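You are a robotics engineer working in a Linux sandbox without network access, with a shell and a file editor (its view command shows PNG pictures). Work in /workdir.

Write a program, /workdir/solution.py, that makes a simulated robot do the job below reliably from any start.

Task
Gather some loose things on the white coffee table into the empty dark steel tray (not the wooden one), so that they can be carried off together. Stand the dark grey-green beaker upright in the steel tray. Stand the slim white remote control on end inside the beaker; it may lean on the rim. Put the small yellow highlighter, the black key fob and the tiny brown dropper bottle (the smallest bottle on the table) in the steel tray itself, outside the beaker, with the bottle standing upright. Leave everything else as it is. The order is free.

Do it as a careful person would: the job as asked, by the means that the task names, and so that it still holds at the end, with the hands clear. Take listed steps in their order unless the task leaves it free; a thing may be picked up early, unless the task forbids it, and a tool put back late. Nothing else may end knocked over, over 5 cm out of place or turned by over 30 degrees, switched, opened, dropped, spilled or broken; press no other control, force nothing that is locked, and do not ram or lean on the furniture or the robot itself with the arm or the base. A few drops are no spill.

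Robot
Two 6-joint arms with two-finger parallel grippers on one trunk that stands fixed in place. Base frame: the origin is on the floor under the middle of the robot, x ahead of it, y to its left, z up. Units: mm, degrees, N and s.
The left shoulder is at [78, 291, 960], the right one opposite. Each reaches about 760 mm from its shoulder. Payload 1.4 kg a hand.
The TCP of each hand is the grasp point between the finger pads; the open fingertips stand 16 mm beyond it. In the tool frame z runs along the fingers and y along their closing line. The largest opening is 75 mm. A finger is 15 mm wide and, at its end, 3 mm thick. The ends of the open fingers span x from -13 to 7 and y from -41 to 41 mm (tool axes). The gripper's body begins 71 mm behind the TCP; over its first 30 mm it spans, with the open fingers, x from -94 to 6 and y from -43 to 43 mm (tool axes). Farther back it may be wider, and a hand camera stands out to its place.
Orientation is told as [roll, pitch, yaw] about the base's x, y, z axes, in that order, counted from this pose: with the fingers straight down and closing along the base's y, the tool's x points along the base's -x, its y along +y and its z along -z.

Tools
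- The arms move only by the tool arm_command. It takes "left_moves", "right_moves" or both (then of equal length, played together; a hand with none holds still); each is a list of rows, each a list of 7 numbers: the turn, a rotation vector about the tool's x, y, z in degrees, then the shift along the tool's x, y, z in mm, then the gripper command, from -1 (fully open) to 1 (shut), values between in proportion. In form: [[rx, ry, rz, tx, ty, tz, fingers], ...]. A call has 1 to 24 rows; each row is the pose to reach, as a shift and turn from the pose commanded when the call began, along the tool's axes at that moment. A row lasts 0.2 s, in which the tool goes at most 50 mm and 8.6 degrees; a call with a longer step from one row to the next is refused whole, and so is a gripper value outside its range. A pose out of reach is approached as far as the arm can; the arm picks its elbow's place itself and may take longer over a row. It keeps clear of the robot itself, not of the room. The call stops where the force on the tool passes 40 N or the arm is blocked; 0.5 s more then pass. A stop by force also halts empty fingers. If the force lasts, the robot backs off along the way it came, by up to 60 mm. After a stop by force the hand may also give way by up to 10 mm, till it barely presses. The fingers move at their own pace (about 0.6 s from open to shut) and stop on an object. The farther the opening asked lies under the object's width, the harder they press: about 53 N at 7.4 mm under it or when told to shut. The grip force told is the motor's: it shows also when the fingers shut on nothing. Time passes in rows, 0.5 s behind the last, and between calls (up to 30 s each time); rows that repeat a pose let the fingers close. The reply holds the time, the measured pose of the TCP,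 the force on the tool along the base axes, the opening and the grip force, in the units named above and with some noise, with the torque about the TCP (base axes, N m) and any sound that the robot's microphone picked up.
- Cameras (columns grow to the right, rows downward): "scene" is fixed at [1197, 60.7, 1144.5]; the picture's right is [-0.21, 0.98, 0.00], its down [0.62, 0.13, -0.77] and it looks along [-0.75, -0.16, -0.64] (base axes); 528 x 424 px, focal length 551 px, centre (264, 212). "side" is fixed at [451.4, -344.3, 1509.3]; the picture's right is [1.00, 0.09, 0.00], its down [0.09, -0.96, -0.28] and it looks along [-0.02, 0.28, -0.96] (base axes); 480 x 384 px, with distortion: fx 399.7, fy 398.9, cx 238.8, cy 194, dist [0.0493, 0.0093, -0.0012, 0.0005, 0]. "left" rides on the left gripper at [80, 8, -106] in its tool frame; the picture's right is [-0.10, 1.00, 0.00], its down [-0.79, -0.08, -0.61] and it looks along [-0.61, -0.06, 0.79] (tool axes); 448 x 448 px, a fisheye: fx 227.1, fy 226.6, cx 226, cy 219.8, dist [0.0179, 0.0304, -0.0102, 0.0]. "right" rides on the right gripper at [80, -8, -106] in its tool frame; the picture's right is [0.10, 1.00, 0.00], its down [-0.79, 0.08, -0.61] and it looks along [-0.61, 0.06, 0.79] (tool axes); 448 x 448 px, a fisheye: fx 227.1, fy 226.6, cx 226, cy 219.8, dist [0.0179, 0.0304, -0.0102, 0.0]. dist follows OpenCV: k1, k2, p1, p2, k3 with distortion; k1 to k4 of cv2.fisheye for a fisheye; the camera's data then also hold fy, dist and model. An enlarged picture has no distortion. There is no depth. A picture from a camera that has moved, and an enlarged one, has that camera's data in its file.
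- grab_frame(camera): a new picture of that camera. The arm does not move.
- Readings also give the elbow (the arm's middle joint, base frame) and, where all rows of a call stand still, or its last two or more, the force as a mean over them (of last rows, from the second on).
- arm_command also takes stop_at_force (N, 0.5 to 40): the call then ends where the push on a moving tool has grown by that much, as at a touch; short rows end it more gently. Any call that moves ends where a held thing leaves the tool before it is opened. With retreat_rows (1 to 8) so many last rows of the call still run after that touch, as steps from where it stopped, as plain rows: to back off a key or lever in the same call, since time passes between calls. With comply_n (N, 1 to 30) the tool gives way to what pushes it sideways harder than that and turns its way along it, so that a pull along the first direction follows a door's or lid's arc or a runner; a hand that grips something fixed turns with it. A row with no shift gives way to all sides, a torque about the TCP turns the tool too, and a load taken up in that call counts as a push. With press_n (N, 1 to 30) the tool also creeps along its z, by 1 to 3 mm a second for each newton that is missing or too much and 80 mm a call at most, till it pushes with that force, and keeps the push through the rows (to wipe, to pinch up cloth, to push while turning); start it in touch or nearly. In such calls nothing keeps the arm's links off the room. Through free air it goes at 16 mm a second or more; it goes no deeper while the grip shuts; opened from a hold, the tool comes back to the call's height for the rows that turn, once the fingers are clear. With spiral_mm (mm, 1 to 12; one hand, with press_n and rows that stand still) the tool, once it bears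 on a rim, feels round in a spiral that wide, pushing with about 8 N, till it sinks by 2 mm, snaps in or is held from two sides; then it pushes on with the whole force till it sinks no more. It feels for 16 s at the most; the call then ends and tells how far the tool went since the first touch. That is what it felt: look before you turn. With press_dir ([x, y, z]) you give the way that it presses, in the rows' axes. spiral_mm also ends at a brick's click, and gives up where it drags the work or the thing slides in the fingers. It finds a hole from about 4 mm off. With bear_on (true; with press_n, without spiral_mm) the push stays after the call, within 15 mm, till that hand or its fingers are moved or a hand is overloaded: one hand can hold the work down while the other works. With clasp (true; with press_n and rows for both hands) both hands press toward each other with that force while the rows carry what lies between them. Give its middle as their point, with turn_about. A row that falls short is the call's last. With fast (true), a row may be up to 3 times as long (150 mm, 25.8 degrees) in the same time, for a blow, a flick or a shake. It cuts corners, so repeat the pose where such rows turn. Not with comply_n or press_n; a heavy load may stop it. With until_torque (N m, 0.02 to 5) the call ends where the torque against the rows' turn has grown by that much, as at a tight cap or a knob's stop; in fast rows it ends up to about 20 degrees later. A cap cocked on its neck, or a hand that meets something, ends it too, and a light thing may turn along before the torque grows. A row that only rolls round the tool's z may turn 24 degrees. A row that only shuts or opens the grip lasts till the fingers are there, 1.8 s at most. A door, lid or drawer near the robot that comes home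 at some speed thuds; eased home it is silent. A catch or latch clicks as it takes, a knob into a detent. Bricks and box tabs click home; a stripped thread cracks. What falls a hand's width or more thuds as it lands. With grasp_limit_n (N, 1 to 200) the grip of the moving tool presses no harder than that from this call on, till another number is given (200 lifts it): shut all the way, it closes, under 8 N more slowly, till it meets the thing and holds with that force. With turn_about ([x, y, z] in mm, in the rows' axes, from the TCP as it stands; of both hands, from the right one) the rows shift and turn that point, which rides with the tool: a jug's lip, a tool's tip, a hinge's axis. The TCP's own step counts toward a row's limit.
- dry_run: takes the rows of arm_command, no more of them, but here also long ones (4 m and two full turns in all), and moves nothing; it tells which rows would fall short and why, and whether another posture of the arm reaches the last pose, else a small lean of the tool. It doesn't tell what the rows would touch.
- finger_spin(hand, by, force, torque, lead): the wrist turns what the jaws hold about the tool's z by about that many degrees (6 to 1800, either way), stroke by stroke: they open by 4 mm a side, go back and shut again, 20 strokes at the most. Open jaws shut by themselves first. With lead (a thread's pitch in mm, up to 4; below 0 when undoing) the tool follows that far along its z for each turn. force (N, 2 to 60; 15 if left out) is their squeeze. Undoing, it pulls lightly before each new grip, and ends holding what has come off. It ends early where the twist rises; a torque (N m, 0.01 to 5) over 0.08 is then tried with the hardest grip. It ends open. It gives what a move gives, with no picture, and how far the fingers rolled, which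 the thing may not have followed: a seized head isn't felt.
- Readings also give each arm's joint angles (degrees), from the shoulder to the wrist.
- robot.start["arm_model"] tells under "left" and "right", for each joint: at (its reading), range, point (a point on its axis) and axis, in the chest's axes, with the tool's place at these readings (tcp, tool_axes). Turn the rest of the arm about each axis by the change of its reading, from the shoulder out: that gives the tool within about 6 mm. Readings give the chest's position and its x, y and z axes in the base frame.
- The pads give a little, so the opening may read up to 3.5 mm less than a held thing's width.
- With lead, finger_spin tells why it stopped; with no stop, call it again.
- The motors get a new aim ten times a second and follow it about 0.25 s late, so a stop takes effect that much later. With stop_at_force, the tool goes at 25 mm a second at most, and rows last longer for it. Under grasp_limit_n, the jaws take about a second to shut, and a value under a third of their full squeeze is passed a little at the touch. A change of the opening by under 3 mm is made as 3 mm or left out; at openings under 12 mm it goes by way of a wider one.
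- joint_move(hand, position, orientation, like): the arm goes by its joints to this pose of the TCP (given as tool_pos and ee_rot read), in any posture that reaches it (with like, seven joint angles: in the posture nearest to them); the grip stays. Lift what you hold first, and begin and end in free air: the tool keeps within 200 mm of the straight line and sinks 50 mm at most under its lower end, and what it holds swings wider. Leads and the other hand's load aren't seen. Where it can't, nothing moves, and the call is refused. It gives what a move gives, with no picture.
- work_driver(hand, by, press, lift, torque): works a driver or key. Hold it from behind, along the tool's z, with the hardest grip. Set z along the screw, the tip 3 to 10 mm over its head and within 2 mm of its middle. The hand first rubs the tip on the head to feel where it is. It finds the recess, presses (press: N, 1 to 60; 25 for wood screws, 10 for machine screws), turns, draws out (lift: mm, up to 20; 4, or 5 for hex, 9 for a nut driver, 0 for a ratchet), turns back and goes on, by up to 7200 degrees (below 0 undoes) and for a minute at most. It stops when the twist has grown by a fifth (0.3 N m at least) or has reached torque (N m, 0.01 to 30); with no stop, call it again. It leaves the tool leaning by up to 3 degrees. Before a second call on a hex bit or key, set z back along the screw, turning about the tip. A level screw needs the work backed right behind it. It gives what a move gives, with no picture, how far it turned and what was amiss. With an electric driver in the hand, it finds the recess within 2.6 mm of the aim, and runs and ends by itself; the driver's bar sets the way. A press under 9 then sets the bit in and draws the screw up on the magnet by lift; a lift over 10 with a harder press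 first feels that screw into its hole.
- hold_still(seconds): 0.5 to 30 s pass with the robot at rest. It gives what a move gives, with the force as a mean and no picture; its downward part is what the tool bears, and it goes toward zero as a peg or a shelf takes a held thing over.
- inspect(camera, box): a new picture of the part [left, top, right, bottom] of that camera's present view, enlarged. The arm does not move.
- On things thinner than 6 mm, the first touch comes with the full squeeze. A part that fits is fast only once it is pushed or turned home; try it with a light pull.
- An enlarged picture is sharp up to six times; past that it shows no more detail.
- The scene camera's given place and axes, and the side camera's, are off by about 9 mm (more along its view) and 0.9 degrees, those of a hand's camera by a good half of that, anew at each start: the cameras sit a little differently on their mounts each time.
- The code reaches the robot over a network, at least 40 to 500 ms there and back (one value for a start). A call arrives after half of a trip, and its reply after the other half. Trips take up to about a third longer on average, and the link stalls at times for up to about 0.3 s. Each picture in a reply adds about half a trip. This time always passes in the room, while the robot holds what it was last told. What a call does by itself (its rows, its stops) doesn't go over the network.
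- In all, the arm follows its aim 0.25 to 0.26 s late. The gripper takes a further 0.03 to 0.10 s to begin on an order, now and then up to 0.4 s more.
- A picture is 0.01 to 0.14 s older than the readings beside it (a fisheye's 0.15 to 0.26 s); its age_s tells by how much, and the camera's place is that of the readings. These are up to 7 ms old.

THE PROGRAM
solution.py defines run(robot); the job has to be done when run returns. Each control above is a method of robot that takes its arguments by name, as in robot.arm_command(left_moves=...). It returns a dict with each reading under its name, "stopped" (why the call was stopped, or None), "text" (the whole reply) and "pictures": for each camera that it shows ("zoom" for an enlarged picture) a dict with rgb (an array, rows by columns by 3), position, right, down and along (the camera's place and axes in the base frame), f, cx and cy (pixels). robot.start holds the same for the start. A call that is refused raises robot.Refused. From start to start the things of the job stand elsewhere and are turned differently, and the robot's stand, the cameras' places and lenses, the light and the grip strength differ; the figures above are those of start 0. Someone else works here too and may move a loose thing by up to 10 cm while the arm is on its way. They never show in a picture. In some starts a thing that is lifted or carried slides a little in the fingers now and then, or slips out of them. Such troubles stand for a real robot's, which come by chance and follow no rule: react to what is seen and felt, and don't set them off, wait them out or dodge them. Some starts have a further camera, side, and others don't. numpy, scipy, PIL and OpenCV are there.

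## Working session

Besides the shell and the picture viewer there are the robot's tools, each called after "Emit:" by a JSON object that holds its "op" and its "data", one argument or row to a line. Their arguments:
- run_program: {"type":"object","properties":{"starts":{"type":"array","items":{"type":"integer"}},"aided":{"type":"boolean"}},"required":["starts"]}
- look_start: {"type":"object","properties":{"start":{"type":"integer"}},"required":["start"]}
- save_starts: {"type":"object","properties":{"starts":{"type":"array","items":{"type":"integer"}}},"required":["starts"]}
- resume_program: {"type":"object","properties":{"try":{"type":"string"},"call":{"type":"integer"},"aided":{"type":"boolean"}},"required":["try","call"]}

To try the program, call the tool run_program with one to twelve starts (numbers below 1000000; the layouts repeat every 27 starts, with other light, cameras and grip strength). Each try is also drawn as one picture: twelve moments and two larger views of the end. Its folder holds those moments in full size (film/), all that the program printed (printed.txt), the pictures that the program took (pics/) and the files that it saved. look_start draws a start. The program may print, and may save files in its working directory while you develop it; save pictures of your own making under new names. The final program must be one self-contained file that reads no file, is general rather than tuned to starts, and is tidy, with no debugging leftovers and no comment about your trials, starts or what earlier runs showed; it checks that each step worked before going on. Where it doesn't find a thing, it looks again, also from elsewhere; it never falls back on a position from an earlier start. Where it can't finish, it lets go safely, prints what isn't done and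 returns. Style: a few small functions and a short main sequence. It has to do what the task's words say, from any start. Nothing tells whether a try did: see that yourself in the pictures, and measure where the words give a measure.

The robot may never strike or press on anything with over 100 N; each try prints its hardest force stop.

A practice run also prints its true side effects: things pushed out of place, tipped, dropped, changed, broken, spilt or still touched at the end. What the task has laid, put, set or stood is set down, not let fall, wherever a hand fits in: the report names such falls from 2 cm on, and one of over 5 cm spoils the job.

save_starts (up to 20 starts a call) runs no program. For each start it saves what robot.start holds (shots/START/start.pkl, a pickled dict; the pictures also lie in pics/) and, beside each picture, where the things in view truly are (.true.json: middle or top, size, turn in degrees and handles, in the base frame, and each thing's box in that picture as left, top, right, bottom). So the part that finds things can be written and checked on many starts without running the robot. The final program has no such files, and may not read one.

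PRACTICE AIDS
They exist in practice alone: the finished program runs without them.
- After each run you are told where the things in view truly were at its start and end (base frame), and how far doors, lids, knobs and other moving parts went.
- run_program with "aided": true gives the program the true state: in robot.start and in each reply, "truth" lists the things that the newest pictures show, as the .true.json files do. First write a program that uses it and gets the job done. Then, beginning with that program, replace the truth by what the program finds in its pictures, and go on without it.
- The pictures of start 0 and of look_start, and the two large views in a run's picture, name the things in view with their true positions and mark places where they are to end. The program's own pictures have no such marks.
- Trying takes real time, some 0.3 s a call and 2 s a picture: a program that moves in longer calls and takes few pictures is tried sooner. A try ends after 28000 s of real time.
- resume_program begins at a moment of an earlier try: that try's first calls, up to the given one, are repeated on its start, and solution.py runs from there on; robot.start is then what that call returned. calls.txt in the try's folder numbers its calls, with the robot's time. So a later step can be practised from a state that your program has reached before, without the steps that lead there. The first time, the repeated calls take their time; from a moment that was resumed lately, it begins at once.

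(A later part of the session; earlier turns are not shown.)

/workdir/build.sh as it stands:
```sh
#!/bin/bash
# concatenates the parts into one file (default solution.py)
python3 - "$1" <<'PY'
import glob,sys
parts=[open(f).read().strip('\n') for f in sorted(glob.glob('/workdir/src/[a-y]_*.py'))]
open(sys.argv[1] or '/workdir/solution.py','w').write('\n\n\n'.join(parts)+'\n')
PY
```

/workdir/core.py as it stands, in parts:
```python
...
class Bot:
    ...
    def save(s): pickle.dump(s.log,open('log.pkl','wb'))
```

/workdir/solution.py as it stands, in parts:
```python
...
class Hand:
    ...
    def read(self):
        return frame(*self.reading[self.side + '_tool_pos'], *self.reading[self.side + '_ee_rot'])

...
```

```bash
cd /workdir && ./build.sh && awk 'length>120' solution.py | wc -l && python3 -c "import ast;ast.parse(open('solution.py').read())" && cp solution.py v/solution_066.py && cp -r src v/src_066; diff v/solution_065.py solution.py
```

```text
0
670,672c670,678
< def on_table(world, goals, costs, name):
<     """Rule out places that are nearer to the table's front edge than the foremost of the things stood."""
<     return goals, np.where(apply(goals, thing_points(name))[..., 0].min(1) > world['edge'], costs, np.inf)
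---
> def front_edge(world):
>     """The table is taken to end at the foremost point of the things as each was first seen."""
>     return min(world['fronts'].values())
> 
> 
> def on_table(world, goals, costs, name, berth=0):
>     """Rule out places beyond the table's front edge, and add a cost to those within `berth` of it."""
>     room = apply(goals, thing_points(name))[..., 0].min(1) - front_edge(world)
>     return goals, np.where(room > 0, costs + (berth - room).clip(0) / 4, np.inf)
697c703
<     safe = goals[:, 0, 3] > world['edge'] + 30 + 45 * rolling
---
>     safe = goals[:, 0, 3] > front_edge(world) + 30 + 45 * rolling
710c716
<     return (goals, costs) if in_tray(world, world[name]) else on_table(world, goals, costs, name)
---
>     return (goals, costs) if in_tray(world, world[name]) else on_table(world, goals, costs, name, berth=20)
974c980
<             world['edge'] = min(world['edge'], corners(MODEL[name], pose)[:, 0].min())
---
>             world['fronts'].setdefault(name, corners(MODEL[name], pose)[:, 0].min())
1221c1227
<     return {'tray': tray_from_afar(robot)[1], 'clutter': unseen, 'edge': np.inf, 'failed': []}
---
>     return {'tray': tray_from_afar(robot)[1], 'clutter': unseen, 'fronts': {}, 'failed': []}
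```

Emit:
{"op": "run_program", "data": {
  "starts": [700,701,702,703,704,705,706,707,708,709,710,711]
}}

```text
start 700: the program ran to its end; ended at 487 s after 447 calls; force stops 0; side effects: none; picture: runs/066_start700/film.png
truly, at the start (base frame, mm): dark green beaker middle [607.0, -324.0, 479.0], turned -139.0 degrees; steel tray top [540.0, -40.0, 427.0], turned -90.0 degrees; remote control middle [443.0, -283.0, 433.0], turned 90.0 degrees; tea cup top [607.0, -324.0, 430.0], turned -139.0 degrees; small highlighter middle [443.0, 180.0, 431.0], turned 7.0 degrees; key fob middle [633.0, 176.0, 432.0], turned 18.0 degrees; dropper bottle middle [380.0, 190.0, 459.0], turned -90.0 degrees; tall red tea tin lid middle [467.0, 385.0, 667.0], turned -92.0 degrees; lid middle [380.0, 190.0, 488.0], turned -90.0 degrees; tall red tea tin middle [467.0, 385.0, 569.0], turned -92.0 degrees; round red tea caddy lid middle [636.0, 374.0, 634.0], turned -90.0 degrees; orange tea tin lid middle [464.0, 479.0, 630.0], turned -92.0 degrees; round red tea caddy middle [636.0, 374.0, 548.0], turned -90.0 degrees; slim red tea caddy lid middle [589.0, 461.0, 614.0], turned -90.0 degrees; orange tea tin middle [464.0, 479.0, 548.0], turned -92.0 degrees; steel tray middle [540.0, -40.0, 449.0], turned -90.0 degrees
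truly, at the end (base frame, mm): dark green beaker middle [612.0, -78.0, 483.0], turned -87.0 degrees; steel tray top [542.0, -37.0, 427.0], turned -91.0 degrees; remote control middle [616.0, -77.0, 501.0], turned 179.0 degrees; tea cup top [612.0, -78.0, 434.0], turned -87.0 degrees; small highlighter middle [430.0, -43.0, 435.0], turned -22.0 degrees; key fob middle [444.0, -106.0, 436.0], turned -23.0 degrees; dropper bottle middle [474.0, 24.0, 463.0], turned -91.0 degrees; tall red tea tin lid middle [467.0, 385.0, 667.0], turned -92.0 degrees; orange tea tin lid middle [464.0, 479.0, 630.0], turned -92.0 degrees; tall red tea tin middle [467.0, 385.0, 569.0], turned -92.0 degrees; round red tea caddy lid middle [636.0, 374.0, 634.0], turned -90.0 degrees; slim red tea caddy lid middle [589.0, 461.0, 614.0], turned -90.0 degrees; orange tea tin middle [464.0, 479.0, 548.0], turned -92.0 degrees; lid middle [474.0, 24.0, 492.0], turned -91.0 degrees; round red tea caddy middle [636.0, 374.0, 548.0], turned -90.0 degrees; slim red tea caddy middle [589.0, 461.0, 537.0], turned -90.0 degrees
the beaker is not where it was
Everything is in the tray.

start 701: the program ran to its end; ended at 517 s after 388 calls; force stops 0; side effects: none; picture: runs/066_start701/film.png
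truly, at the start (base frame, mm): dark green beaker middle [629.0, -247.0, 479.0], turned 43.0 degrees; steel tray top [490.0, -40.0, 427.0], turned -90.0 degrees; remote control middle [424.0, -347.0, 433.0], turned 79.0 degrees; tea cup top [629.0, -247.0, 430.0], turned 43.0 degrees; small highlighter middle [540.0, 218.0, 431.0], turned 52.0 degrees; key fob middle [444.0, 140.0, 432.0], turned -177.0 degrees; dropper bottle middle [330.0, 190.0, 459.0], turned -90.0 degrees; tall red tea tin lid middle [417.0, 385.0, 667.0], turned -92.0 degrees; round red tea caddy lid middle [586.0, 374.0, 634.0], turned -90.0 degrees; tall red tea tin middle [417.0, 385.0, 569.0], turned -92.0 degrees; lid middle [330.0, 190.0, 488.0], turned -90.0 degrees; orange tea tin lid middle [414.0, 479.0, 630.0], turned -92.0 degrees; slim red tea caddy lid middle [539.0, 462.0, 614.0], turned -90.0 degrees; round red tea caddy middle [586.0, 374.0, 548.0], turned -90.0 degrees; slim red tea caddy middle [539.0, 462.0, 537.0], turned -90.0 degrees; steel tray middle [490.0, -40.0, 449.0], turned -90.0 degrees
truly, at the end (base frame, mm): dark green beaker middle [560.0, -70.0, 483.0], turned 65.0 degrees; steel tray top [490.0, -40.0, 427.0], turned -90.0 degrees; remote control middle [567.0, -71.0, 501.0], turned 168.0 degrees; tea cup top [560.0, -70.0, 434.0], turned 65.0 degrees; small highlighter middle [388.0, -67.0, 435.0], turned 0.0 degrees; key fob middle [398.0, 21.0, 436.0], turned 41.0 degrees; dropper bottle middle [491.0, 26.0, 463.0], turned -111.0 degrees; tall red tea tin lid middle [417.0, 385.0, 667.0], turned -92.0 degrees; orange tea tin lid middle [414.0, 479.0, 630.0], turned -92.0 degrees; tall red tea tin middle [417.0, 385.0, 569.0], turned -92.0 degrees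; round red tea caddy lid middle [586.0, 374.0, 634.0], turned -90.0 degrees; slim red tea caddy lid middle [539.0, 462.0, 614.0], turned -90.0 degrees; orange tea tin middle [414.0, 479.0, 548.0], turned -92.0 degrees; lid middle [491.0, 26.0, 492.0], turned -111.0 degrees; round red tea caddy middle [586.0, 374.0, 548.0], turned -90.0 degrees; slim red tea caddy middle [539.0, 462.0, 537.0], turned -90.0 degrees
Everything is in the tray.

start 702: the program ran to its end; ended at 677 s after 468 calls; force stops 0; side effects: none; picture: runs/066_start702/film.png
truly, at the start (base frame, mm): dark green beaker middle [598.0, -347.0, 479.0], turned -148.0 degrees; steel tray top [590.0, -90.0, 427.0], turned -90.0 degrees; remote control middle [457.0, -352.0, 433.0], turned -118.0 degrees; tea cup top [598.0, -347.0, 430.0], turned -148.0 degrees; small highlighter middle [440.0, 208.0, 431.0], turned -33.0 degrees; key fob middle [632.0, 144.0, 432.0], turned 42.0 degrees; dropper bottle middle [430.0, 140.0, 459.0], turned -90.0 degrees; lid middle [430.0, 140.0, 488.0], turned -90.0 degrees; tall red tea tin lid middle [517.0, 335.0, 667.0], turned -92.0 degrees; tall red tea tin middle [517.0, 335.0, 569.0], turned -92.0 degrees; steel tray middle [590.0, -90.0, 449.0], turned -90.0 degrees; orange tea tin lid middle [514.0, 429.0, 630.0], turned -92.0 degrees; round red tea caddy lid middle [686.0, 324.0, 634.0], turned -90.0 degrees; orange tea tin middle [514.0, 429.0, 548.0], turned -92.0 degrees; round red tea caddy middle [686.0, 324.0, 548.0], turned -90.0 degrees; slim red tea caddy lid middle [639.0, 412.0, 614.0], turned -90.0 degrees
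truly, at the end (base frame, mm): dark green beaker middle [642.0, -121.0, 483.0], turned -158.0 degrees; steel tray top [590.0, -90.0, 427.0], turned -90.0 degrees; remote control middle [646.0, -120.0, 501.0], turned 6.0 degrees; tea cup top [642.0, -121.0, 434.0], turned -158.0 degrees; small highlighter middle [473.0, -27.0, 435.0], turned -64.0 degrees; key fob middle [539.0, -44.0, 436.0], turned -41.0 degrees; dropper bottle middle [493.0, -144.0, 463.0], turned -89.0 degrees; tall red tea tin lid middle [517.0, 335.0, 667.0], turned -92.0 degrees; orange tea tin lid middle [514.0, 429.0, 630.0], turned -92.0 degrees; tall red tea tin middle [517.0, 335.0, 569.0], turned -92.0 degrees; lid middle [493.0, -144.0, 492.0], turned -89.0 degrees; round red tea caddy lid middle [686.0, 324.0, 634.0], turned -90.0 degrees; orange tea tin middle [514.0, 429.0, 548.0], turned -92.0 degrees; slim red tea caddy lid middle [639.0, 412.0, 614.0], turned -90.0 degrees; steel tray middle [590.0, -90.0, 449.0], turned -90.0 degrees; round red tea caddy middle [686.0, 324.0, 548.0], turned -90.0 degrees
Everything is in the tray.

start 703: the program ran to its end; ended at 376 s after 352 calls; force stops 0; side effects: none; picture: runs/066_start703/film.png
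truly, at the start (base frame, mm): dark green beaker middle [557.0, -343.0, 479.0], turned 148.0 degrees; steel tray top [537.0, -86.0, 427.0], turned 93.0 degrees; remote control middle [365.0, -309.0, 433.0], turned 140.0 degrees; tea cup top [557.0, -343.0, 430.0], turned 148.0 degrees; small highlighter middle [566.0, 172.0, 431.0], turned -50.0 degrees; key fob middle [579.0, 258.0, 432.0], turned 11.0 degrees; dropper bottle middle [330.0, 190.0, 459.0], turned -90.0 degrees; lid middle [330.0, 190.0, 488.0], turned -90.0 degrees; tall red tea tin lid middle [417.0, 385.0, 667.0], turned -92.0 degrees; steel tray middle [537.0, -86.0, 449.0], turned 93.0 degrees; tall red tea tin middle [417.0, 385.0, 569.0], turned -92.0 degrees; round red tea caddy lid middle [586.0, 374.0, 634.0], turned -90.0 degrees; round red tea caddy middle [586.0, 374.0, 548.0], turned -90.0 degrees; orange tea tin lid middle [414.0, 479.0, 630.0], turned -92.0 degrees; slim red tea caddy lid middle [539.0, 461.0, 614.0], turned -90.0 degrees; orange tea tin middle [414.0, 479.0, 548.0], turned -92.0 degrees
truly, at the end (base frame, mm): dark green beaker middle [582.0, -113.0, 483.0], turned 137.0 degrees; steel tray top [537.0, -86.0, 427.0], turned 93.0 degrees; remote control middle [579.0, -109.0, 501.0], turned -50.0 degrees; tea cup top [582.0, -113.0, 434.0], turned 137.0 degrees; small highlighter middle [425.0, -21.0, 435.0], turned -37.0 degrees; key fob middle [458.0, -78.0, 436.0], turned -18.0 degrees; dropper bottle middle [493.0, -15.0, 463.0], turned -122.0 degrees; tall red tea tin lid middle [417.0, 385.0, 667.0], turned -92.0 degrees; round red tea caddy lid middle [586.0, 374.0, 634.0], turned -90.0 degrees; orange tea tin lid middle [414.0, 479.0, 630.0], turned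 -92.0 degrees; tall red tea tin middle [417.0, 385.0, 569.0], turned -92.0 degrees; slim red tea caddy lid middle [539.0, 461.0, 614.0], turned -90.0 degrees; lid middle [493.0, -15.0, 492.0], turned -122.0 degrees; steel tray middle [537.0, -86.0, 449.0], turned 93.0 degrees; round red tea caddy middle [586.0, 374.0, 548.0], turned -90.0 degrees; orange tea tin middle [414.0, 479.0, 548.0], turned -92.0 degrees
Everything is in the tray.

start 704: the program ran to its end; ended at 567 s after 408 calls; force stops 0; side effects: none; picture: runs/066_start704/film.png
truly, at the start (base frame, mm): dark green beaker middle [533.0, -295.0, 479.0], turned -57.0 degrees; steel tray top [540.0, 10.0, 427.0], turned -90.0 degrees; remote control middle [382.0, -277.0, 433.0], turned -121.0 degrees; tea cup top [533.0, -295.0, 430.0], turned -57.0 degrees; small highlighter middle [470.0, 229.0, 431.0], turned 76.0 degrees; key fob middle [648.0, 282.0, 432.0], turned 61.0 degrees; dropper bottle middle [380.0, 240.0, 459.0], turned -90.0 degrees; lid middle [380.0, 240.0, 488.0], turned -90.0 degrees; tall red tea tin lid middle [467.0, 435.0, 667.0], turned -92.0 degrees; tall red tea tin middle [467.0, 435.0, 569.0], turned -92.0 degrees; steel tray middle [540.0, 10.0, 449.0], turned -90.0 degrees; round red tea caddy lid middle [636.0, 424.0, 634.0], turned -90.0 degrees; orange tea tin lid middle [464.0, 529.0, 630.0], turned -92.0 degrees; round red tea caddy middle [636.0, 424.0, 548.0], turned -90.0 degrees; orange tea tin middle [464.0, 529.0, 548.0], turned -92.0 degrees
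truly, at the end (base frame, mm): dark green beaker middle [577.0, -9.0, 483.0], turned 6.0 degrees; steel tray top [540.0, 10.0, 427.0], turned -90.0 degrees; remote control middle [574.0, -7.0, 501.0], turned -28.0 degrees; tea cup top [578.0, -9.0, 434.0], turned 6.0 degrees; small highlighter middle [434.0, 5.0, 435.0], turned -60.0 degrees; key fob middle [448.0, 56.0, 436.0], turned -42.0 degrees; dropper bottle middle [513.0, 78.0, 463.0], turned -89.0 degrees; tall red tea tin lid middle [467.0, 435.0, 667.0], turned -92.0 degrees; orange tea tin lid middle [464.0, 529.0, 630.0], turned -92.0 degrees; tall red tea tin middle [467.0, 435.0, 569.0], turned -92.0 degrees; round red tea caddy lid middle [636.0, 424.0, 634.0], turned -90.0 degrees; slim red tea caddy lid middle [589.0, 512.0, 614.0], turned -90.0 degrees; orange tea tin middle [464.0, 529.0, 548.0], turned -92.0 degrees; lid middle [513.0, 78.0, 492.0], turned -89.0 degrees; round red tea caddy middle [636.0, 424.0, 548.0], turned -90.0 degrees; slim red tea caddy middle [589.0, 512.0, 537.0], turned -90.0 degrees
Everything is in the tray.

start 705: the program ran to its end; ended at 578 s after 440 calls; force stops 0; side effects: none; picture: runs/066_start705/film.png
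truly, at the start (base frame, mm): dark green beaker middle [548.0, -248.0, 479.0], turned 153.0 degrees; steel tray top [490.0, 10.0, 427.0], turned -90.0 degrees; remote control middle [327.0, -274.0, 433.0], turned 75.0 degrees; tea cup top [548.0, -248.0, 430.0], turned 153.0 degrees; small highlighter middle [473.0, 293.0, 431.0], turned 143.0 degrees; key fob middle [640.0, 251.0, 432.0], turned 40.0 degrees; dropper bottle middle [330.0, 240.0, 459.0], turned -90.0 degrees; lid middle [330.0, 240.0, 488.0], turned -90.0 degrees; tall red tea tin lid middle [417.0, 435.0, 667.0], turned -92.0 degrees; round red tea caddy lid middle [586.0, 424.0, 634.0], turned -90.0 degrees; tall red tea tin middle [417.0, 435.0, 569.0], turned -92.0 degrees; steel tray middle [490.0, 10.0, 449.0], turned -90.0 degrees; round red tea caddy middle [586.0, 424.0, 548.0], turned -90.0 degrees; slim red tea caddy lid middle [539.0, 512.0, 614.0], turned -90.0 degrees; orange tea tin lid middle [414.0, 529.0, 630.0], turned -92.0 degrees; slim red tea caddy middle [539.0, 512.0, 537.0], turned -90.0 degrees
truly, at the end (base frame, mm): dark green beaker middle [534.0, -22.0, 483.0], turned 120.0 degrees; steel tray top [490.0, 10.0, 427.0], turned -90.0 degrees; remote control middle [540.0, -19.0, 501.0], turned -156.0 degrees; tea cup top [534.0, -22.0, 434.0], turned 120.0 degrees; small highlighter middle [370.0, -6.0, 435.0], turned 82.0 degrees; key fob middle [402.0, 75.0, 436.0], turned 0.0 degrees; dropper bottle middle [499.0, 72.0, 463.0], turned -110.0 degrees; tall red tea tin lid middle [417.0, 435.0, 667.0], turned -92.0 degrees; orange tea tin lid middle [414.0, 529.0, 630.0], turned -92.0 degrees; tall red tea tin middle [417.0, 435.0, 569.0], turned -92.0 degrees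; round red tea caddy lid middle [586.0, 424.0, 634.0], turned -90.0 degrees; slim red tea caddy lid middle [539.0, 512.0, 614.0], turned -90.0 degrees; orange tea tin middle [414.0, 529.0, 548.0], turned -92.0 degrees; round red tea caddy middle [586.0, 424.0, 548.0], turned -90.0 degrees; slim red tea caddy middle [539.0, 512.0, 537.0], turned -90.0 degrees; lid middle [499.0, 72.0, 492.0], turned -110.0 degrees
the beaker is not where it was
Everything is in the tray.

start 706: the program ran to its end; ended at 507 s after 423 calls; force stops 0; side effects: none; picture: runs/066_start706/film.png
truly, at the start (base frame, mm): dark green beaker middle [527.0, -297.0, 479.0], turned 24.0 degrees; steel tray top [492.0, 35.0, 427.0], turned -82.0 degrees; remote control middle [368.0, -192.0, 433.0], turned 175.0 degrees; tea cup top [527.0, -297.0, 430.0], turned 24.0 degrees; small highlighter middle [474.0, 290.0, 431.0], turned -127.0 degrees; key fob middle [605.0, 269.0, 432.0], turned 176.0 degrees; dropper bottle middle [330.0, 240.0, 459.0], turned -90.0 degrees; tall red tea tin lid middle [417.0, 435.0, 667.0], turned -92.0 degrees; lid middle [330.0, 240.0, 488.0], turned -90.0 degrees; tall red tea tin middle [417.0, 435.0, 569.0], turned -92.0 degrees; round red tea caddy lid middle [586.0, 424.0, 634.0], turned -90.0 degrees; orange tea tin lid middle [414.0, 529.0, 630.0], turned -92.0 degrees; round red tea caddy middle [586.0, 424.0, 548.0], turned -90.0 degrees; slim red tea caddy lid middle [539.0, 512.0, 614.0], turned -90.0 degrees; orange tea tin middle [414.0, 529.0, 548.0], turned -92.0 degrees; slim red tea caddy middle [539.0, 512.0, 537.0], turned -90.0 degrees
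truly, at the end (base frame, mm): dark green beaker middle [540.0, 9.0, 483.0], turned 14.0 degrees; steel tray top [491.0, 35.0, 427.0], turned -82.0 degrees; remote control middle [543.0, 12.0, 501.0], turned -139.0 degrees; tea cup top [540.0, 9.0, 434.0], turned 14.0 degrees; small highlighter middle [369.0, 2.0, 435.0], turned 88.0 degrees; key fob middle [432.0, -4.0, 436.0], turned 94.0 degrees; dropper bottle middle [477.0, 96.0, 463.0], turned -76.0 degrees; tall red tea tin lid middle [417.0, 435.0, 667.0], turned -92.0 degrees; lid middle [477.0, 96.0, 492.0], turned -76.0 degrees; tall red tea tin middle [417.0, 435.0, 569.0], turned -92.0 degrees; round red tea caddy lid middle [586.0, 424.0, 634.0], turned -90.0 degrees; steel tray middle [491.0, 35.0, 449.0], turned -82.0 degrees; orange tea tin lid middle [414.0, 529.0, 630.0], turned -92.0 degrees; round red tea caddy middle [586.0, 424.0, 548.0], turned -90.0 degrees; slim red tea caddy lid middle [539.0, 512.0, 614.0], turned -90.0 degrees; orange tea tin middle [414.0, 529.0, 548.0], turned -92.0 degrees
Everything is in the tray.

start 707: the program ran to its end; ended at 499 s after 433 calls; force stops 0; side effects: none; picture: runs/066_start707/film.png
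truly, at the start (base frame, mm): dark green beaker middle [582.0, -278.0, 479.0], turned 111.0 degrees; steel tray top [490.0, 10.0, 427.0], turned -90.0 degrees; remote control middle [331.0, -319.0, 433.0], turned 57.0 degrees; tea cup top [582.0, -278.0, 430.0], turned 111.0 degrees; small highlighter middle [536.0, 188.0, 431.0], turned 140.0 degrees; key fob middle [582.0, 291.0, 432.0], turned -136.0 degrees; dropper bottle middle [330.0, 240.0, 459.0], turned -90.0 degrees; lid middle [330.0, 240.0, 488.0], turned -90.0 degrees; tall red tea tin lid middle [417.0, 435.0, 667.0], turned -92.0 degrees; steel tray middle [490.0, 10.0, 449.0], turned -90.0 degrees; tall red tea tin middle [417.0, 435.0, 569.0], turned -92.0 degrees; round red tea caddy lid middle [586.0, 424.0, 634.0], turned -90.0 degrees; round red tea caddy middle [586.0, 424.0, 548.0], turned -90.0 degrees; orange tea tin lid middle [414.0, 529.0, 630.0], turned -92.0 degrees; slim red tea caddy lid middle [539.0, 512.0, 614.0], turned -90.0 degrees; orange tea tin middle [414.0, 529.0, 548.0], turned -92.0 degrees
truly, at the end (base frame, mm): dark green beaker middle [546.0, -37.0, 483.0], turned 84.0 degrees; steel tray top [489.0, 10.0, 427.0], turned -90.0 degrees; remote control middle [551.0, -38.0, 501.0], turned -18.0 degrees; tea cup top [546.0, -37.0, 434.0], turned 84.0 degrees; small highlighter middle [364.0, -1.0, 435.0], turned 83.0 degrees; key fob middle [432.0, -16.0, 436.0], turned 105.0 degrees; dropper bottle middle [486.0, 72.0, 463.0], turned -91.0 degrees; tall red tea tin lid middle [417.0, 435.0, 667.0], turned -92.0 degrees; orange tea tin lid middle [414.0, 529.0, 630.0], turned -92.0 degrees; tall red tea tin middle [417.0, 435.0, 569.0], turned -92.0 degrees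; round red tea caddy lid middle [586.0, 424.0, 634.0], turned -90.0 degrees; slim red tea caddy lid middle [539.0, 512.0, 614.0], turned -90.0 degrees; orange tea tin middle [414.0, 529.0, 548.0], turned -92.0 degrees; lid middle [486.0, 72.0, 492.0], turned -91.0 degrees; round red tea caddy middle [586.0, 424.0, 548.0], turned -90.0 degrees; slim red tea caddy middle [539.0, 512.0, 537.0], turned -90.0 degrees
the fob is not where it was
Everything is in the tray.

start 708: the program ran to its end; ended at 659 s after 418 calls; force stops 0; side effects: none; picture: runs/066_start708/film.png
truly, at the start (base frame, mm): dark green beaker middle [616.0, -190.0, 479.0], turned 162.0 degrees; steel tray top [471.0, 73.0, 427.0], turned 94.0 degrees; remote control middle [340.0, -255.0, 433.0], turned -64.0 degrees; tea cup top [616.0, -190.0, 430.0], turned 162.0 degrees; small highlighter middle [492.0, 282.0, 431.0], turned -13.0 degrees; key fob middle [642.0, 325.0, 432.0], turned -2.0 degrees; dropper bottle middle [330.0, 340.0, 459.0], turned -90.0 degrees; lid middle [330.0, 340.0, 488.0], turned -90.0 degrees; steel tray middle [471.0, 73.0, 449.0], turned 94.0 degrees; tall red tea tin lid middle [417.0, 535.0, 667.0], turned -92.0 degrees; tall red tea tin middle [417.0, 535.0, 569.0], turned -92.0 degrees; round red tea caddy lid middle [586.0, 524.0, 634.0], turned -90.0 degrees; round red tea caddy middle [586.0, 524.0, 548.0], turned -90.0 degrees; orange tea tin lid middle [414.0, 629.0, 630.0], turned -92.0 degrees
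truly, at the end (base frame, mm): dark green beaker middle [531.0, 48.0, 483.0], turned 153.0 degrees; steel tray top [473.0, 73.0, 427.0], turned 94.0 degrees; remote control middle [536.0, 49.0, 501.0], turned 11.0 degrees; tea cup top [531.0, 48.0, 434.0], turned 153.0 degrees; small highlighter middle [342.0, 60.0, 435.0], turned -89.0 degrees; key fob middle [413.0, 54.0, 436.0], turned -93.0 degrees; dropper bottle middle [464.0, 138.0, 463.0], turned -99.0 degrees; lid middle [464.0, 138.0, 492.0], turned -99.0 degrees; tall red tea tin lid middle [417.0, 535.0, 667.0], turned -92.0 degrees; steel tray middle [473.0, 73.0, 449.0], turned 94.0 degrees; tall red tea tin middle [417.0, 535.0, 569.0], turned -92.0 degrees; round red tea caddy lid middle [586.0, 524.0, 634.0], turned -90.0 degrees
Everything is in the tray.

start 709: the program ran to its end; ended at 544 s after 444 calls; force stops 0; side effects: none; picture: runs/066_start709/film.png
truly, at the start (base frame, mm): dark green beaker middle [601.0, -285.0, 479.0], turned 26.0 degrees; steel tray top [532.0, -54.0, 427.0], turned -93.0 degrees; remote control middle [451.0, -315.0, 433.0], turned -113.0 degrees; tea cup top [601.0, -285.0, 430.0], turned 26.0 degrees; small highlighter middle [502.0, 166.0, 431.0], turned 64.0 degrees; key fob middle [621.0, 179.0, 432.0], turned -119.0 degrees; dropper bottle middle [380.0, 190.0, 459.0], turned -90.0 degrees; lid middle [380.0, 190.0, 488.0], turned -90.0 degrees; tall red tea tin lid middle [467.0, 385.0, 667.0], turned -92.0 degrees; tall red tea tin middle [467.0, 385.0, 569.0], turned -92.0 degrees; orange tea tin lid middle [464.0, 479.0, 630.0], turned -92.0 degrees; round red tea caddy lid middle [636.0, 374.0, 634.0], turned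 -90.0 degrees; steel tray middle [532.0, -54.0, 449.0], turned -93.0 degrees; orange tea tin middle [464.0, 479.0, 548.0], turned -92.0 degrees; round red tea caddy middle [636.0, 374.0, 548.0], turned -90.0 degrees; slim red tea caddy lid middle [589.0, 461.0, 614.0], turned -90.0 degrees
truly, at the end (base frame, mm): dark green beaker middle [581.0, -90.0, 483.0], turned 4.0 degrees; steel tray top [532.0, -54.0, 427.0], turned -93.0 degrees; remote control middle [581.0, -87.0, 501.0], turned 96.0 degrees; tea cup top [581.0, -90.0, 434.0], turned 4.0 degrees; small highlighter middle [410.0, -48.0, 435.0], turned -82.0 degrees; key fob middle [429.0, 27.0, 436.0], turned 157.0 degrees; dropper bottle middle [508.0, 13.0, 463.0], turned -95.0 degrees; tall red tea tin lid middle [467.0, 385.0, 667.0], turned -92.0 degrees; orange tea tin lid middle [464.0, 479.0, 630.0], turned -92.0 degrees; tall red tea tin middle [467.0, 385.0, 569.0], turned -92.0 degrees; round red tea caddy lid middle [636.0, 374.0, 634.0], turned -90.0 degrees; slim red tea caddy lid middle [589.0, 461.0, 614.0], turned -90.0 degrees; orange tea tin middle [464.0, 479.0, 548.0], turned -92.0 degrees; round red tea caddy middle [636.0, 374.0, 548.0], turned -90.0 degrees; lid middle [508.0, 13.0, 492.0], turned -95.0 degrees; slim red tea caddy middle [589.0, 461.0, 537.0], turned -90.0 degrees
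the left arm was stopped: stopped in row 4 (left hand): the held thing left the tool; the commanded pose is now the measured one
Everything is in the tray.

start 710: the program ran to its end; ended at 751 s after 611 calls; force stops 0; side effects: none; picture: runs/066_start710/film.png
truly, at the start (base frame, mm): dark green beaker middle [531.0, -340.0, 479.0], turned -107.0 degrees; steel tray top [596.0, -60.0, 427.0], turned -89.0 degrees; remote control middle [394.0, -374.0, 433.0], turned 23.0 degrees; tea cup top [531.0, -340.0, 430.0], turned -107.0 degrees; small highlighter middle [541.0, 236.0, 431.0], turned 41.0 degrees; key fob middle [456.0, 135.0, 432.0], turned 180.0 degrees; dropper bottle middle [380.0, 190.0, 459.0], turned -90.0 degrees; lid middle [380.0, 190.0, 488.0], turned -90.0 degrees; tall red tea tin lid middle [467.0, 385.0, 667.0], turned -92.0 degrees; tall red tea tin middle [467.0, 385.0, 569.0], turned -92.0 degrees; round red tea caddy lid middle [636.0, 374.0, 634.0], turned -90.0 degrees; orange tea tin lid middle [464.0, 479.0, 630.0], turned -92.0 degrees; steel tray middle [596.0, -60.0, 449.0], turned -89.0 degrees; round red tea caddy middle [636.0, 374.0, 548.0], turned -90.0 degrees; slim red tea caddy lid middle [589.0, 462.0, 614.0], turned -90.0 degrees; orange tea tin middle [464.0, 479.0, 548.0], turned -92.0 degrees
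truly, at the end (base frame, mm): dark green beaker middle [603.0, -97.0, 483.0], turned -120.0 degrees; steel tray top [596.0, -64.0, 427.0], turned -88.0 degrees; remote control middle [607.0, -93.0, 501.0], turned -134.0 degrees; tea cup top [603.0, -97.0, 434.0], turned -120.0 degrees; small highlighter middle [474.0, -57.0, 435.0], turned -21.0 degrees; key fob middle [509.0, -18.0, 436.0], turned 162.0 degrees; dropper bottle middle [490.0, -124.0, 463.0], turned -140.0 degrees; tall red tea tin lid middle [467.0, 385.0, 667.0], turned -92.0 degrees; lid middle [490.0, -124.0, 492.0], turned -140.0 degrees; orange tea tin lid middle [464.0, 479.0, 630.0], turned -92.0 degrees; tall red tea tin middle [467.0, 385.0, 569.0], turned -92.0 degrees; round red tea caddy lid middle [636.0, 374.0, 634.0], turned -90.0 degrees; slim red tea caddy lid middle [589.0, 462.0, 614.0], turned -90.0 degrees; orange tea tin middle [464.0, 479.0, 548.0], turned -92.0 degrees; steel tray middle [596.0, -64.0, 449.0], turned -88.0 degrees; round red tea caddy middle [636.0, 374.0, 548.0], turned -90.0 degrees
the bottle is not in the hand
the right arm was stopped: stopped in row 4 (right hand): the held thing left the tool; the commanded pose is now the measured one
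Everything is in the tray.

start 711: the program ran to its end; ended at 561 s after 476 calls; force stops 0; side effects: none; picture: runs/066_start711/film.png
truly, at the start (base frame, mm): dark green beaker middle [507.0, -287.0, 479.0], turned 89.0 degrees; steel tray top [490.0, -90.0, 427.0], turned -90.0 degrees; remote control middle [378.0, -354.0, 433.0], turned 65.0 degrees; tea cup top [507.0, -287.0, 430.0], turned 89.0 degrees; small highlighter middle [445.0, 104.0, 431.0], turned 33.0 degrees; key fob middle [648.0, 141.0, 432.0], turned 11.0 degrees; dropper bottle middle [330.0, 140.0, 459.0], turned -90.0 degrees; lid middle [330.0, 140.0, 488.0], turned -90.0 degrees; tall red tea tin lid middle [417.0, 335.0, 667.0], turned -92.0 degrees; tall red tea tin middle [417.0, 335.0, 569.0], turned -92.0 degrees; round red tea caddy lid middle [586.0, 324.0, 634.0], turned -90.0 degrees; steel tray middle [490.0, -90.0, 449.0], turned -90.0 degrees; round red tea caddy middle [586.0, 324.0, 548.0], turned -90.0 degrees; orange tea tin lid middle [414.0, 429.0, 630.0], turned -92.0 degrees; slim red tea caddy lid middle [539.0, 412.0, 614.0], turned -90.0 degrees; orange tea tin middle [414.0, 429.0, 548.0], turned -92.0 degrees
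truly, at the end (base frame, mm): dark green beaker middle [566.0, -109.0, 483.0], turned 52.0 degrees; steel tray top [490.0, -90.0, 427.0], turned -90.0 degrees; remote control middle [569.0, -112.0, 501.0], turned -43.0 degrees; tea cup top [566.0, -109.0, 434.0], turned 52.0 degrees; small highlighter middle [369.0, -72.0, 435.0], turned -82.0 degrees; key fob middle [469.0, -113.0, 436.0], turned -22.0 degrees; dropper bottle middle [460.0, -24.0, 463.0], turned -130.0 degrees; tall red tea tin lid middle [417.0, 335.0, 667.0], turned -92.0 degrees; orange tea tin lid middle [414.0, 429.0, 630.0], turned -92.0 degrees; tall red tea tin middle [417.0, 335.0, 569.0], turned -92.0 degrees; round red tea caddy lid middle [586.0, 324.0, 634.0], turned -90.0 degrees; slim red tea caddy lid middle [539.0, 412.0, 614.0], turned -90.0 degrees; orange tea tin middle [414.0, 429.0, 548.0], turned -92.0 degrees; lid middle [460.0, -24.0, 492.0], turned -130.0 degrees; round red tea caddy middle [586.0, 324.0, 548.0], turned -90.0 degrees; slim red tea caddy middle [539.0, 412.0, 537.0], turned -90.0 degrees
the remote is not where it was
Everything is in the tray.
```

```bash
cd /workdir && cmp solution.py v/solution_066.py && echo same && wc -l solution.py && ls runs | tail -20 && ls runs/066_start700 runs/066_start700/film 2>/dev/null | head -50
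```

```text
same
1263 solution.py
065_start604
065_start605
065_start606
065_start607
065_start608
065_start609
065_start610
065_start611
066_start700
066_start701
066_start702
066_start703
066_start704
066_start705
066_start706
066_start707
066_start708
066_start709
066_start710
066_start711
runs/066_start700:
calls.txt
film
film.png
pics
printed.txt
solution.py

runs/066_start700/film:
00_0s.png
01_19s.png
02_57s.png
03_82s.png
04_100s.png
05_139s.png
06_171s.png
07_237s.png
08_282s.png
09_340s.png
10_460s.png
11_487s.png
```

```bash
cd /workdir && python3 -c "
import glob
from PIL import Image, ImageDraw
ims=[]
for s in range(700,712):
    f=sorted(glob.glob(f'runs/066_start{s}/film/*.png'))[-1]
    im=Image.open(f).convert('RGB'); print(f,im.size)
    ImageDraw.Draw(im).text((5,5),str(s),fill=(255,0,0))
    ims.append(im)
w,h=ims[0].size
M=Image.new('RGB',(w*4,h*3))
for i,im in enumerate(ims): M.paste(im.resize((w,h)),((i%4)*w,(i//4)*h))
M.save('v/ends066.png'); print(M.size)
print(Image.open('runs/066_start700/film.png').size)
"
```

```text
runs/066_start700/film/11_487s.png (640, 400)
runs/066_start701/film/11_517s.png (640, 400)
runs/066_start702/film/11_677s.png (640, 400)
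runs/066_start703/film/11_376s.png (640, 400)
runs/066_start704/film/11_567s.png (640, 400)
runs/066_start705/film/11_578s.png (640, 400)
runs/066_start706/film/11_507s.png (640, 400)
runs/066_start707/film/11_499s.png (640, 400)
runs/066_start708/film/11_659s.png (640, 400)
runs/066_start709/film/11_544s.png (640, 400)
runs/066_start710/film/11_751s.png (640, 400)
runs/066_start711/film/11_561s.png (640, 400)
(2560, 1200)
(1280, 1000)
```

```bash
cd /workdir && sed -n 1,330p solution.py
```

```text
"""Gather the beaker, remote control, highlighter, key fob and dropper bottle into the steel tray.

The things are found by fitting drawn models to the hand cameras' pictures. Each step is the cheapest pair of a hold
and a place that the arm can reach, and is checked by feel and by sight; after a setback everything is sought anew.

Poses are 4 x 4 matrices in the base frame, in mm and degrees. A hand's frame has its origin at the TCP, z back up
the fingers, y along their closing line and x away from the camera. A thing's frame has its origin at its middle.
"""
from collections import namedtuple
from contextlib import suppress
from itertools import product

import cv2
import numpy as np
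from scipy.spatial.transform import Rotation

TABLE, FLOOR, RIM = 425.0, 429.0, 473.0         # heights of the table top and of the tray's floor and rim
TRAY_RIM, TRAY_FLOOR = (416, 288), (346, 220)   # length and width
OPEN = 75.0
SIDES = {'left': 1, 'right': -1}
UP = np.array([0.0, 0.0, 1.0])


class Setback(Exception):
    """A step did not work; the job goes on from a new look."""


# ---------------------------------------------------------------- geometry

def frame(x=0, y=0, z=0, roll=0, pitch=0, yaw=0):
    """A pose, or an array of poses where the arguments are arrays."""
    six = np.stack(np.broadcast_arrays(x, y, z, roll, pitch, yaw), -1).astype(float)
    pose = np.tile(np.eye(4), (six.size // 6, 1, 1))
    pose[:, :3, :3] = Rotation.from_euler('xyz', six.reshape(-1, 6)[:, 3:], degrees=True).as_matrix()
    pose[:, :3, 3] = six.reshape(-1, 6)[:, :3]
    return pose.reshape(*six.shape[:-1], 4, 4)


def combine(*factors):
    """All products of one pose from each of the factors."""
    poses = np.eye(4)[None]
    for factor in factors:
        poses = (poses[:, None] @ np.reshape(factor, (1, -1, 4, 4))).reshape(-1, 4, 4)
    return poses


def apply(pose, points):
    return np.asarray(points, float) @ np.swapaxes(pose[..., :3, :3], -1, -2) + pose[..., None, :3, 3]


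def shifted(pose, shift):
    pose = pose.copy()
    pose[..., :3, 3] += shift
    return pose


def turned(pose, rotation):
    pose = pose.copy()
    pose[..., :3, :3] = rotation @ pose[..., :3, :3]
    return pose


def spun(pose, yaw):
    """The pose turned on the spot about the vertical."""
    return turned(pose, frame(yaw=yaw)[:3, :3])


def distance(a, b):
    return np.linalg.norm((a - b)[..., :3, 3], axis=-1)


def gap(a, b):
    """The level distance between two poses."""
    return np.linalg.norm(a[..., :2, 3] - b[..., :2, 3], axis=-1)


def heading(poses):
    return np.degrees(np.arctan2(-poses[..., 0, 1], poses[..., 1, 1]))


def level(pose, height):
    return frame(*pose[:2, 3], height, yaw=heading(pose))


def turn(a, b):
    """The angle between two poses."""
    return np.degrees(np.arccos(np.clip(((a[..., :3, :3] * b[..., :3, :3]).sum((-1, -2)) - 1) / 2, -1, 1)))


def grid(x, y, z, step=12):
    """Points that fill a box with these ranges."""
    axes = [np.linspace(a, b, 1 + int(np.ceil(abs(b - a) / step))) for a, b in (x, y, z)]
    return np.stack(np.meshgrid(*axes), -1).reshape(-1, 3)


def unit(v):
    return v / np.linalg.norm(v, axis=-1, keepdims=True)


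inv = np.linalg.inv


# ---------------------------------------------------------------- what the things look like

def outline(length, width, z, x=0, y=0, corner=0):
    n = 1 if corner == 0 else 3 if corner < 8 else 9
    angle = np.radians(np.arange(4)[:, None] * 90 + np.linspace(0, 90, n)).ravel()
    return np.c_[x + np.repeat([1, -1, -1, 1], n) * (length / 2 - corner) + corner * np.cos(angle),
                 y + np.repeat([1, 1, -1, -1], n) * (width / 2 - corner) + corner * np.sin(angle), np.full(4 * n, z)]


def disc(diameter, z, x=0):
    return outline(diameter, diameter, z, x, corner=diameter / 2)


def solid(low, high, colour, *marks):
    """A convex part, with (outline, colour) marks on its top.

    A colour is counted from the table's; a single number is counted from the surface that the thing stands on.
    """
    return np.r_[low, high], colour, marks


def finger_model(opening):
    def section(side, z, back, thick):
        inner, outer = side * (opening / 2 + 1), side * (opening / 2 + 1 + thick)
        return np.array([[-7, inner, z], [back, inner, z], [back, outer, z], [-7, outer, z]])
    cuts = [(-16, 5, 3), (0, 20, 6), (20, 39, 11), (40, 58, 20)]
    return [solid(section(side, *a), section(side, *b), (.12, .12, .12))
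            for side in (-1, 1) for a, b in zip(cuts, cuts[1:])]


GRIPPER = [(grid((7, 7), (-110, 110), (45, 150)), (.12, .12, .12), ())]
REMOTE_KEYS = [(outline(9.5, 10.5, 8.5, x, y), (1.1, .55, .28) if (x, y) == (0, -8.3) else (1.05, 1, .95))
               for x in (0, -17, -34.2, -51.5) for y in (-8.3, 8.3)]
MODEL = {
    'remote': [solid(outline(134, 41, -7, corner=4), outline(134, 41, 5, corner=4), (1, .95, .95),
                     (outline(132, 39, 8, corner=4), (1.35, 1.25, 1.1)),
                     (outline(38.5, 30, 8.5, 40.5), (.85, .9, .8)), *REMOTE_KEYS)],
    'fob': [solid(outline(68, 31.5, -6, corner=6), outline(68, 31.5, 4, corner=6), (.17, .16, .19),
                  *[(outline(11, 16, 7.5, x), (.42, .4, .36)) for x in (-16.2, 0, 16.2)]),
            solid(disc(25, -6, 47), disc(25, -5, 47), (.4, .4, .4), (disc(20, -5.5, 47), 1))],
    'highlighter': [solid(outline(45, 20.5, -5, -11, corner=3), outline(45, 20.5, 4, -11, corner=3), (.7, .7, .14)),
                    solid(outline(22, 19, -5, 22.5), outline(22, 19, 4.5, 22.5), (.2, .19, .2))],
    'bottle': [solid(disc(27.5, -35.5), np.r_[disc(27.5, 4), disc(21, 15)], (.32, .22, .2)),
               solid(disc(24, 15), disc(24, 16.5), (.7, .7, .7)), solid(disc(20, 16.5), disc(20, 20), (.2, .13, .11)),
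               solid(disc(24, 20), disc(24, 35.5), (.68, .68, .68),
                     (disc(24, 35.5), (.6, .6, .6)), (disc(22.6, 35.5), (.9, .9, .9)))],
    'beaker': [solid(disc(62, -54), disc(81.4, 54), (.5, .52, .5),
                     (disc(81.4, 54), (.18, .24, .25)), (disc(76.8, 54), (.7, .72, .7)))],
    'tray': [solid(outline(*TRAY_RIM, -3, corner=45), outline(*TRAY_RIM, -2, corner=45), .41,
                   (outline(394, 267, -2, corner=33), .18), (outline(360, 231, -39, corner=26), .5))],
}
REMOTE_END = [solid(outline(17, 42, -30, corner=4), outline(17, 42, 0, corner=4), (.6, .6, .6),
                    (outline(17, 42, 0, corner=4), (1.5, 1.5, 1.5)))]
SIZE = {'beaker': (81, 81, 108), 'remote': (135, 42, 17), 'fob': (70, 34, 15), 'highlighter': (68, 22, 12),
        'bottle': (28, 28, 71)}
OPENING = {'remote': 66, 'fob': 58, 'highlighter': 46, 'bottle': 56, 'beaker': 40}      # of the fingers, round each
SMALL, FLAT = ('bottle', 'highlighter', 'fob'), ('highlighter', 'fob', 'remote')


def lies(name, pose):
    return name in FLAT or pose[2, 2] < .7


# ---------------------------------------------------------------- pictures

Picture = namedtuple('Picture', 'pose f centre fisheye rgb seen', defaults=(None, None, None))
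LOOK_DOWN = frame(roll=180)


def picture(raw):
    pose = np.eye(4)
    pose[:3] = np.c_[raw['right'], raw['down'], raw['along'], raw['position']]
    return Picture(pose, np.array([raw['f'], raw.get('fy', raw['f'])]), np.array([raw['cx'], raw['cy']]) - .5,
                   raw['dist'] if raw.get('model') == 'fisheye' else None, raw['rgb'],
                   np.ones(raw['rgb'].shape[:2], np.uint8))


def project(pic, points):
    q = (np.asarray(points, float) - pic.pose[:3, 3]) @ pic.pose[:3, :3]
    if pic.fisheye is None:
        scale = 1 / np.maximum(q[..., 2], 1e-3)
    else:
        r = np.hypot(q[..., 0], q[..., 1]) + 1e-9
        angle = np.arctan2(r, q[..., 2])
        scale = angle * np.polyval([*pic.fisheye[::-1], 1], np.minimum(angle, 1.3) ** 2) / r
    return q[..., :2] * scale[..., None] * pic.f + pic.centre


def ray(pic, pixels):
    d = (pixels - pic.centre) / pic.f
    return np.concatenate([d, np.ones_like(d[..., :1])], -1) @ pic.pose[:3, :3].T


def window(pic, points, grain, axes=None, margin=8):
    """The picture redrawn round some points at `grain` mm a pixel, as by a camera turned to them or to `axes`."""
    eye, middle = pic.pose[:3, 3], np.mean(points, 0)
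    pose = np.eye(4) if axes is None else axes.copy()
    if axes is None:
        along = unit(middle - eye)
        down = unit(np.cross(along, pic.pose[:3, 0]))
        pose[:3, :3] = np.c_[np.cross(down, along), down, along]
    pose[:3, 3] = eye
    view = Picture(pose, (middle - eye) @ pose[:3, 2] / grain, np.zeros(2))
    uv = project(view, points).clip(-900, 900)
    view = view._replace(centre=margin - uv.min(0))
    pixels = np.dstack(np.meshgrid(*map(np.arange, np.ptp(uv, axis=0).astype(int) + 2 * margin)))
    source = project(pic, eye + ray(view, pixels)).clip(-1e4, 1e4).astype(np.float32)
    smooth = cv2.GaussianBlur(pic.rgb, (0, 0), max(.3, .45 * pic.f[0] * grain / np.linalg.norm(middle - eye)))
    return view._replace(rgb=cv2.remap(smooth, source, None, cv2.INTER_LINEAR, borderMode=cv2.BORDER_REPLICATE),
                         seen=cv2.remap(pic.seen, source, None, cv2.INTER_NEAREST))


def corners(model, pose):
    return apply(pose, np.concatenate([part[0] for part in model]))


def draw(pic, model, pose, ground=1.0):
    """How the model would look in this picture, and which pixels it covers."""
    height, width = pic.seen.shape
    image = np.full((3 * height, 3 * width, 4), (150 * ground,) * 3 + (0,), np.uint8)
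    eye = apply(inv(pose), pic.pose[None, :3, 3])[0]
    for points, colour, marks in sorted(model, key=lambda part: -np.linalg.norm(part[0].mean(0) - eye)):
        for points, colour in [(points, colour)] + [mark for mark in marks if eye[2] > mark[0][0, 2]]:
            uv = (48 * project(pic, apply(pose, points)) + 16).clip(-1e6, 1e6).astype(np.int32)
            colour = [ground * colour] * 3 if np.isscalar(colour) else colour
            cv2.fillConvexPoly(image, cv2.convexHull(uv), [150 * c for c in colour] + [255], shift=4)
    image = cv2.resize(image, (width, height), interpolation=cv2.INTER_AREA)
    return image[..., :3], (image[..., 3] > 0).astype(np.uint8)


def grow(mask, pixels):
    return cv2.dilate(mask, cv2.getStructuringElement(cv2.MORPH_ELLIPSE, (2 * pixels + 1,) * 2))


def detail(rgb):
    """Edge directions and local colour contrast, which soft shadows and colour casts hardly change."""
    logs = np.log(cv2.GaussianBlur(rgb.astype(np.float32), (0, 0), 1.1) + 6)
    tones = cv2.transform(logs, np.float32([[.33, .33, .33], [1, -1, 0], [.4, .4, -.8]]))
    dx, dy = cv2.Sobel(tones, -1, 1, 0, scale=1 / 8), cv2.Sobel(tones, -1, 0, 1, scale=1 / 8)
    xx, yy, xy = (cv2.transform(part, np.ones((1, 3))) for part in (dx * dx, dy * dy, dx * dy))
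    edges = np.dstack([xx - yy, 2 * xy]) / (xx + yy + .025 ** 2)[..., None]
    contrast = (tones - cv2.GaussianBlur(tones, (0, 0), 3.5)) * np.float32([4, 8, 8])
    return np.dstack([1.4 * edges, np.tanh(contrast)])


def search(view, model, poses, ground=1.0):
    """Slide the model, in each of the poses, over the view: (score, pose), best first."""
    seen = detail(view.rgb) * view.seen[..., None]
    power, found = (seen ** 2).sum(2), []
    for pose in poses:
        uv = project(view, corners(model, pose))
        width, height = np.ptp(uv, axis=0).astype(int) + 12
        if height > power.shape[0] or width > power.shape[1]:
            continue
        patch = view._replace(centre=view.centre + 6 - uv.min(0), seen=np.empty((height, width)))
        rgb, cover = draw(patch, model, pose, ground)
        mask = grow(cover, 2).astype(np.float32)
        wanted = detail(rgb) * mask[..., None]
        own = (wanted ** 2).sum()
        score = sum(cv2.matchTemplate(seen[..., i], wanted[..., i], cv2.TM_CCORR) for i in range(5))
        score /= np.sqrt(own * (cv2.matchTemplate(power, mask, cv2.TM_CCORR) + .1 * own))
        for _ in range(3):
            _, peak, _, at = cv2.minMaxLoc(score)
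            cv2.circle(score, at, 20, 0, -1)
            depth = (inv(view.pose) @ pose)[2, 3]
            place = view.pose[:3, 3] + depth * ray(view, project(patch, pose[:3, 3]) + at)
            found.append((peak, shifted(pose, place - pose[:3, 3])))
    return sorted(found, key=lambda match: -match[0])


def best(matches):
    return max(matches, key=lambda match: match[0])


def likeness(wanted, seen):
    """Up to 1 where both the edges and the colours agree; a shadow has only edges."""
    both, own, other = (np.add.reduceat((a * b).sum(0), [0, 2])
                        for a, b in ((wanted, seen), (wanted, wanted), (seen, seen)))
    return float(np.sqrt(np.prod(both.clip(0) / np.sqrt(own * (other + .1 * own) + 1e-6))))


def refine(pic, model, pose, play, grains, ground=1.0, pivot=None, axes=None):
    """Fit the model to the picture from coarse to fine: (score, pose).

    `play` is the doubt in x, y, z, roll, pitch and yaw, in the model's own frame or in that of the pivot.
    """
    pivot = pose if pivot is None else pivot
    free, x, own = np.flatnonzero(play), np.zeros(6), inv(pivot) @ pose
    hold = (.03 / np.array(play, float)[free]) ** 2
    radius = np.linalg.norm(corners(model, own), axis=1).max()

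    def drawn(x):
        return draw(view, model, pivot @ frame(*x) @ own, ground)

    def looks(x):
        wanted = detail(drawn(x)[0])[mask].ravel()
        return wanted / (np.linalg.norm(wanted) + 1e-6)

    for grain in grains:
        view = window(pic, corners(model, pivot @ frame(*x) @ own), grain, axes)
        whole = grow(drawn(x)[1], 4)
        mask = whole * view.seen > 0
        if mask.sum() < 30:
            return 0.0, pose
        seen = detail(view.rgb)[mask].ravel()
        steps = np.diag(.4 * grain * np.r_[1, 1, 1, [np.degrees(1 / radius)] * 3])[free]
        for _ in range(8):
            now = looks(x)
            slope = np.array([(looks(x + s) - looks(x - s)) / (2 * s.sum()) for s in steps])
            gain = max(now @ seen, 1e-3)
            change = np.zeros(6)
            change[free] = np.linalg.solve(slope @ slope.T + np.diag(hold),
                                           slope @ (seen / gain - now) - hold * x[free])
            x = max((x + k * change for k in (0, 1, 3, 8)),
                    key=lambda x: looks(x) @ seen / gain - hold @ x[free] ** 2 / 2)
            if looks(x) @ seen < 1.002 * gain:
                break
    score = likeness(detail(drawn(x)[0])[mask], seen.reshape(-1, 5))
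    return score * min(1, 2 * mask.sum() / whole.sum()) - 2 * hold @ x[free] ** 2, pivot @ frame(*x) @ own


# ---------------------------------------------------------------- what the arms can reach

WRIST = [44, 0, 166.3]      # where the wrist's joints meet the hand, in its frame


def shoulder(side):
    return frame(60, 300 * SIDES[side], 960)
```

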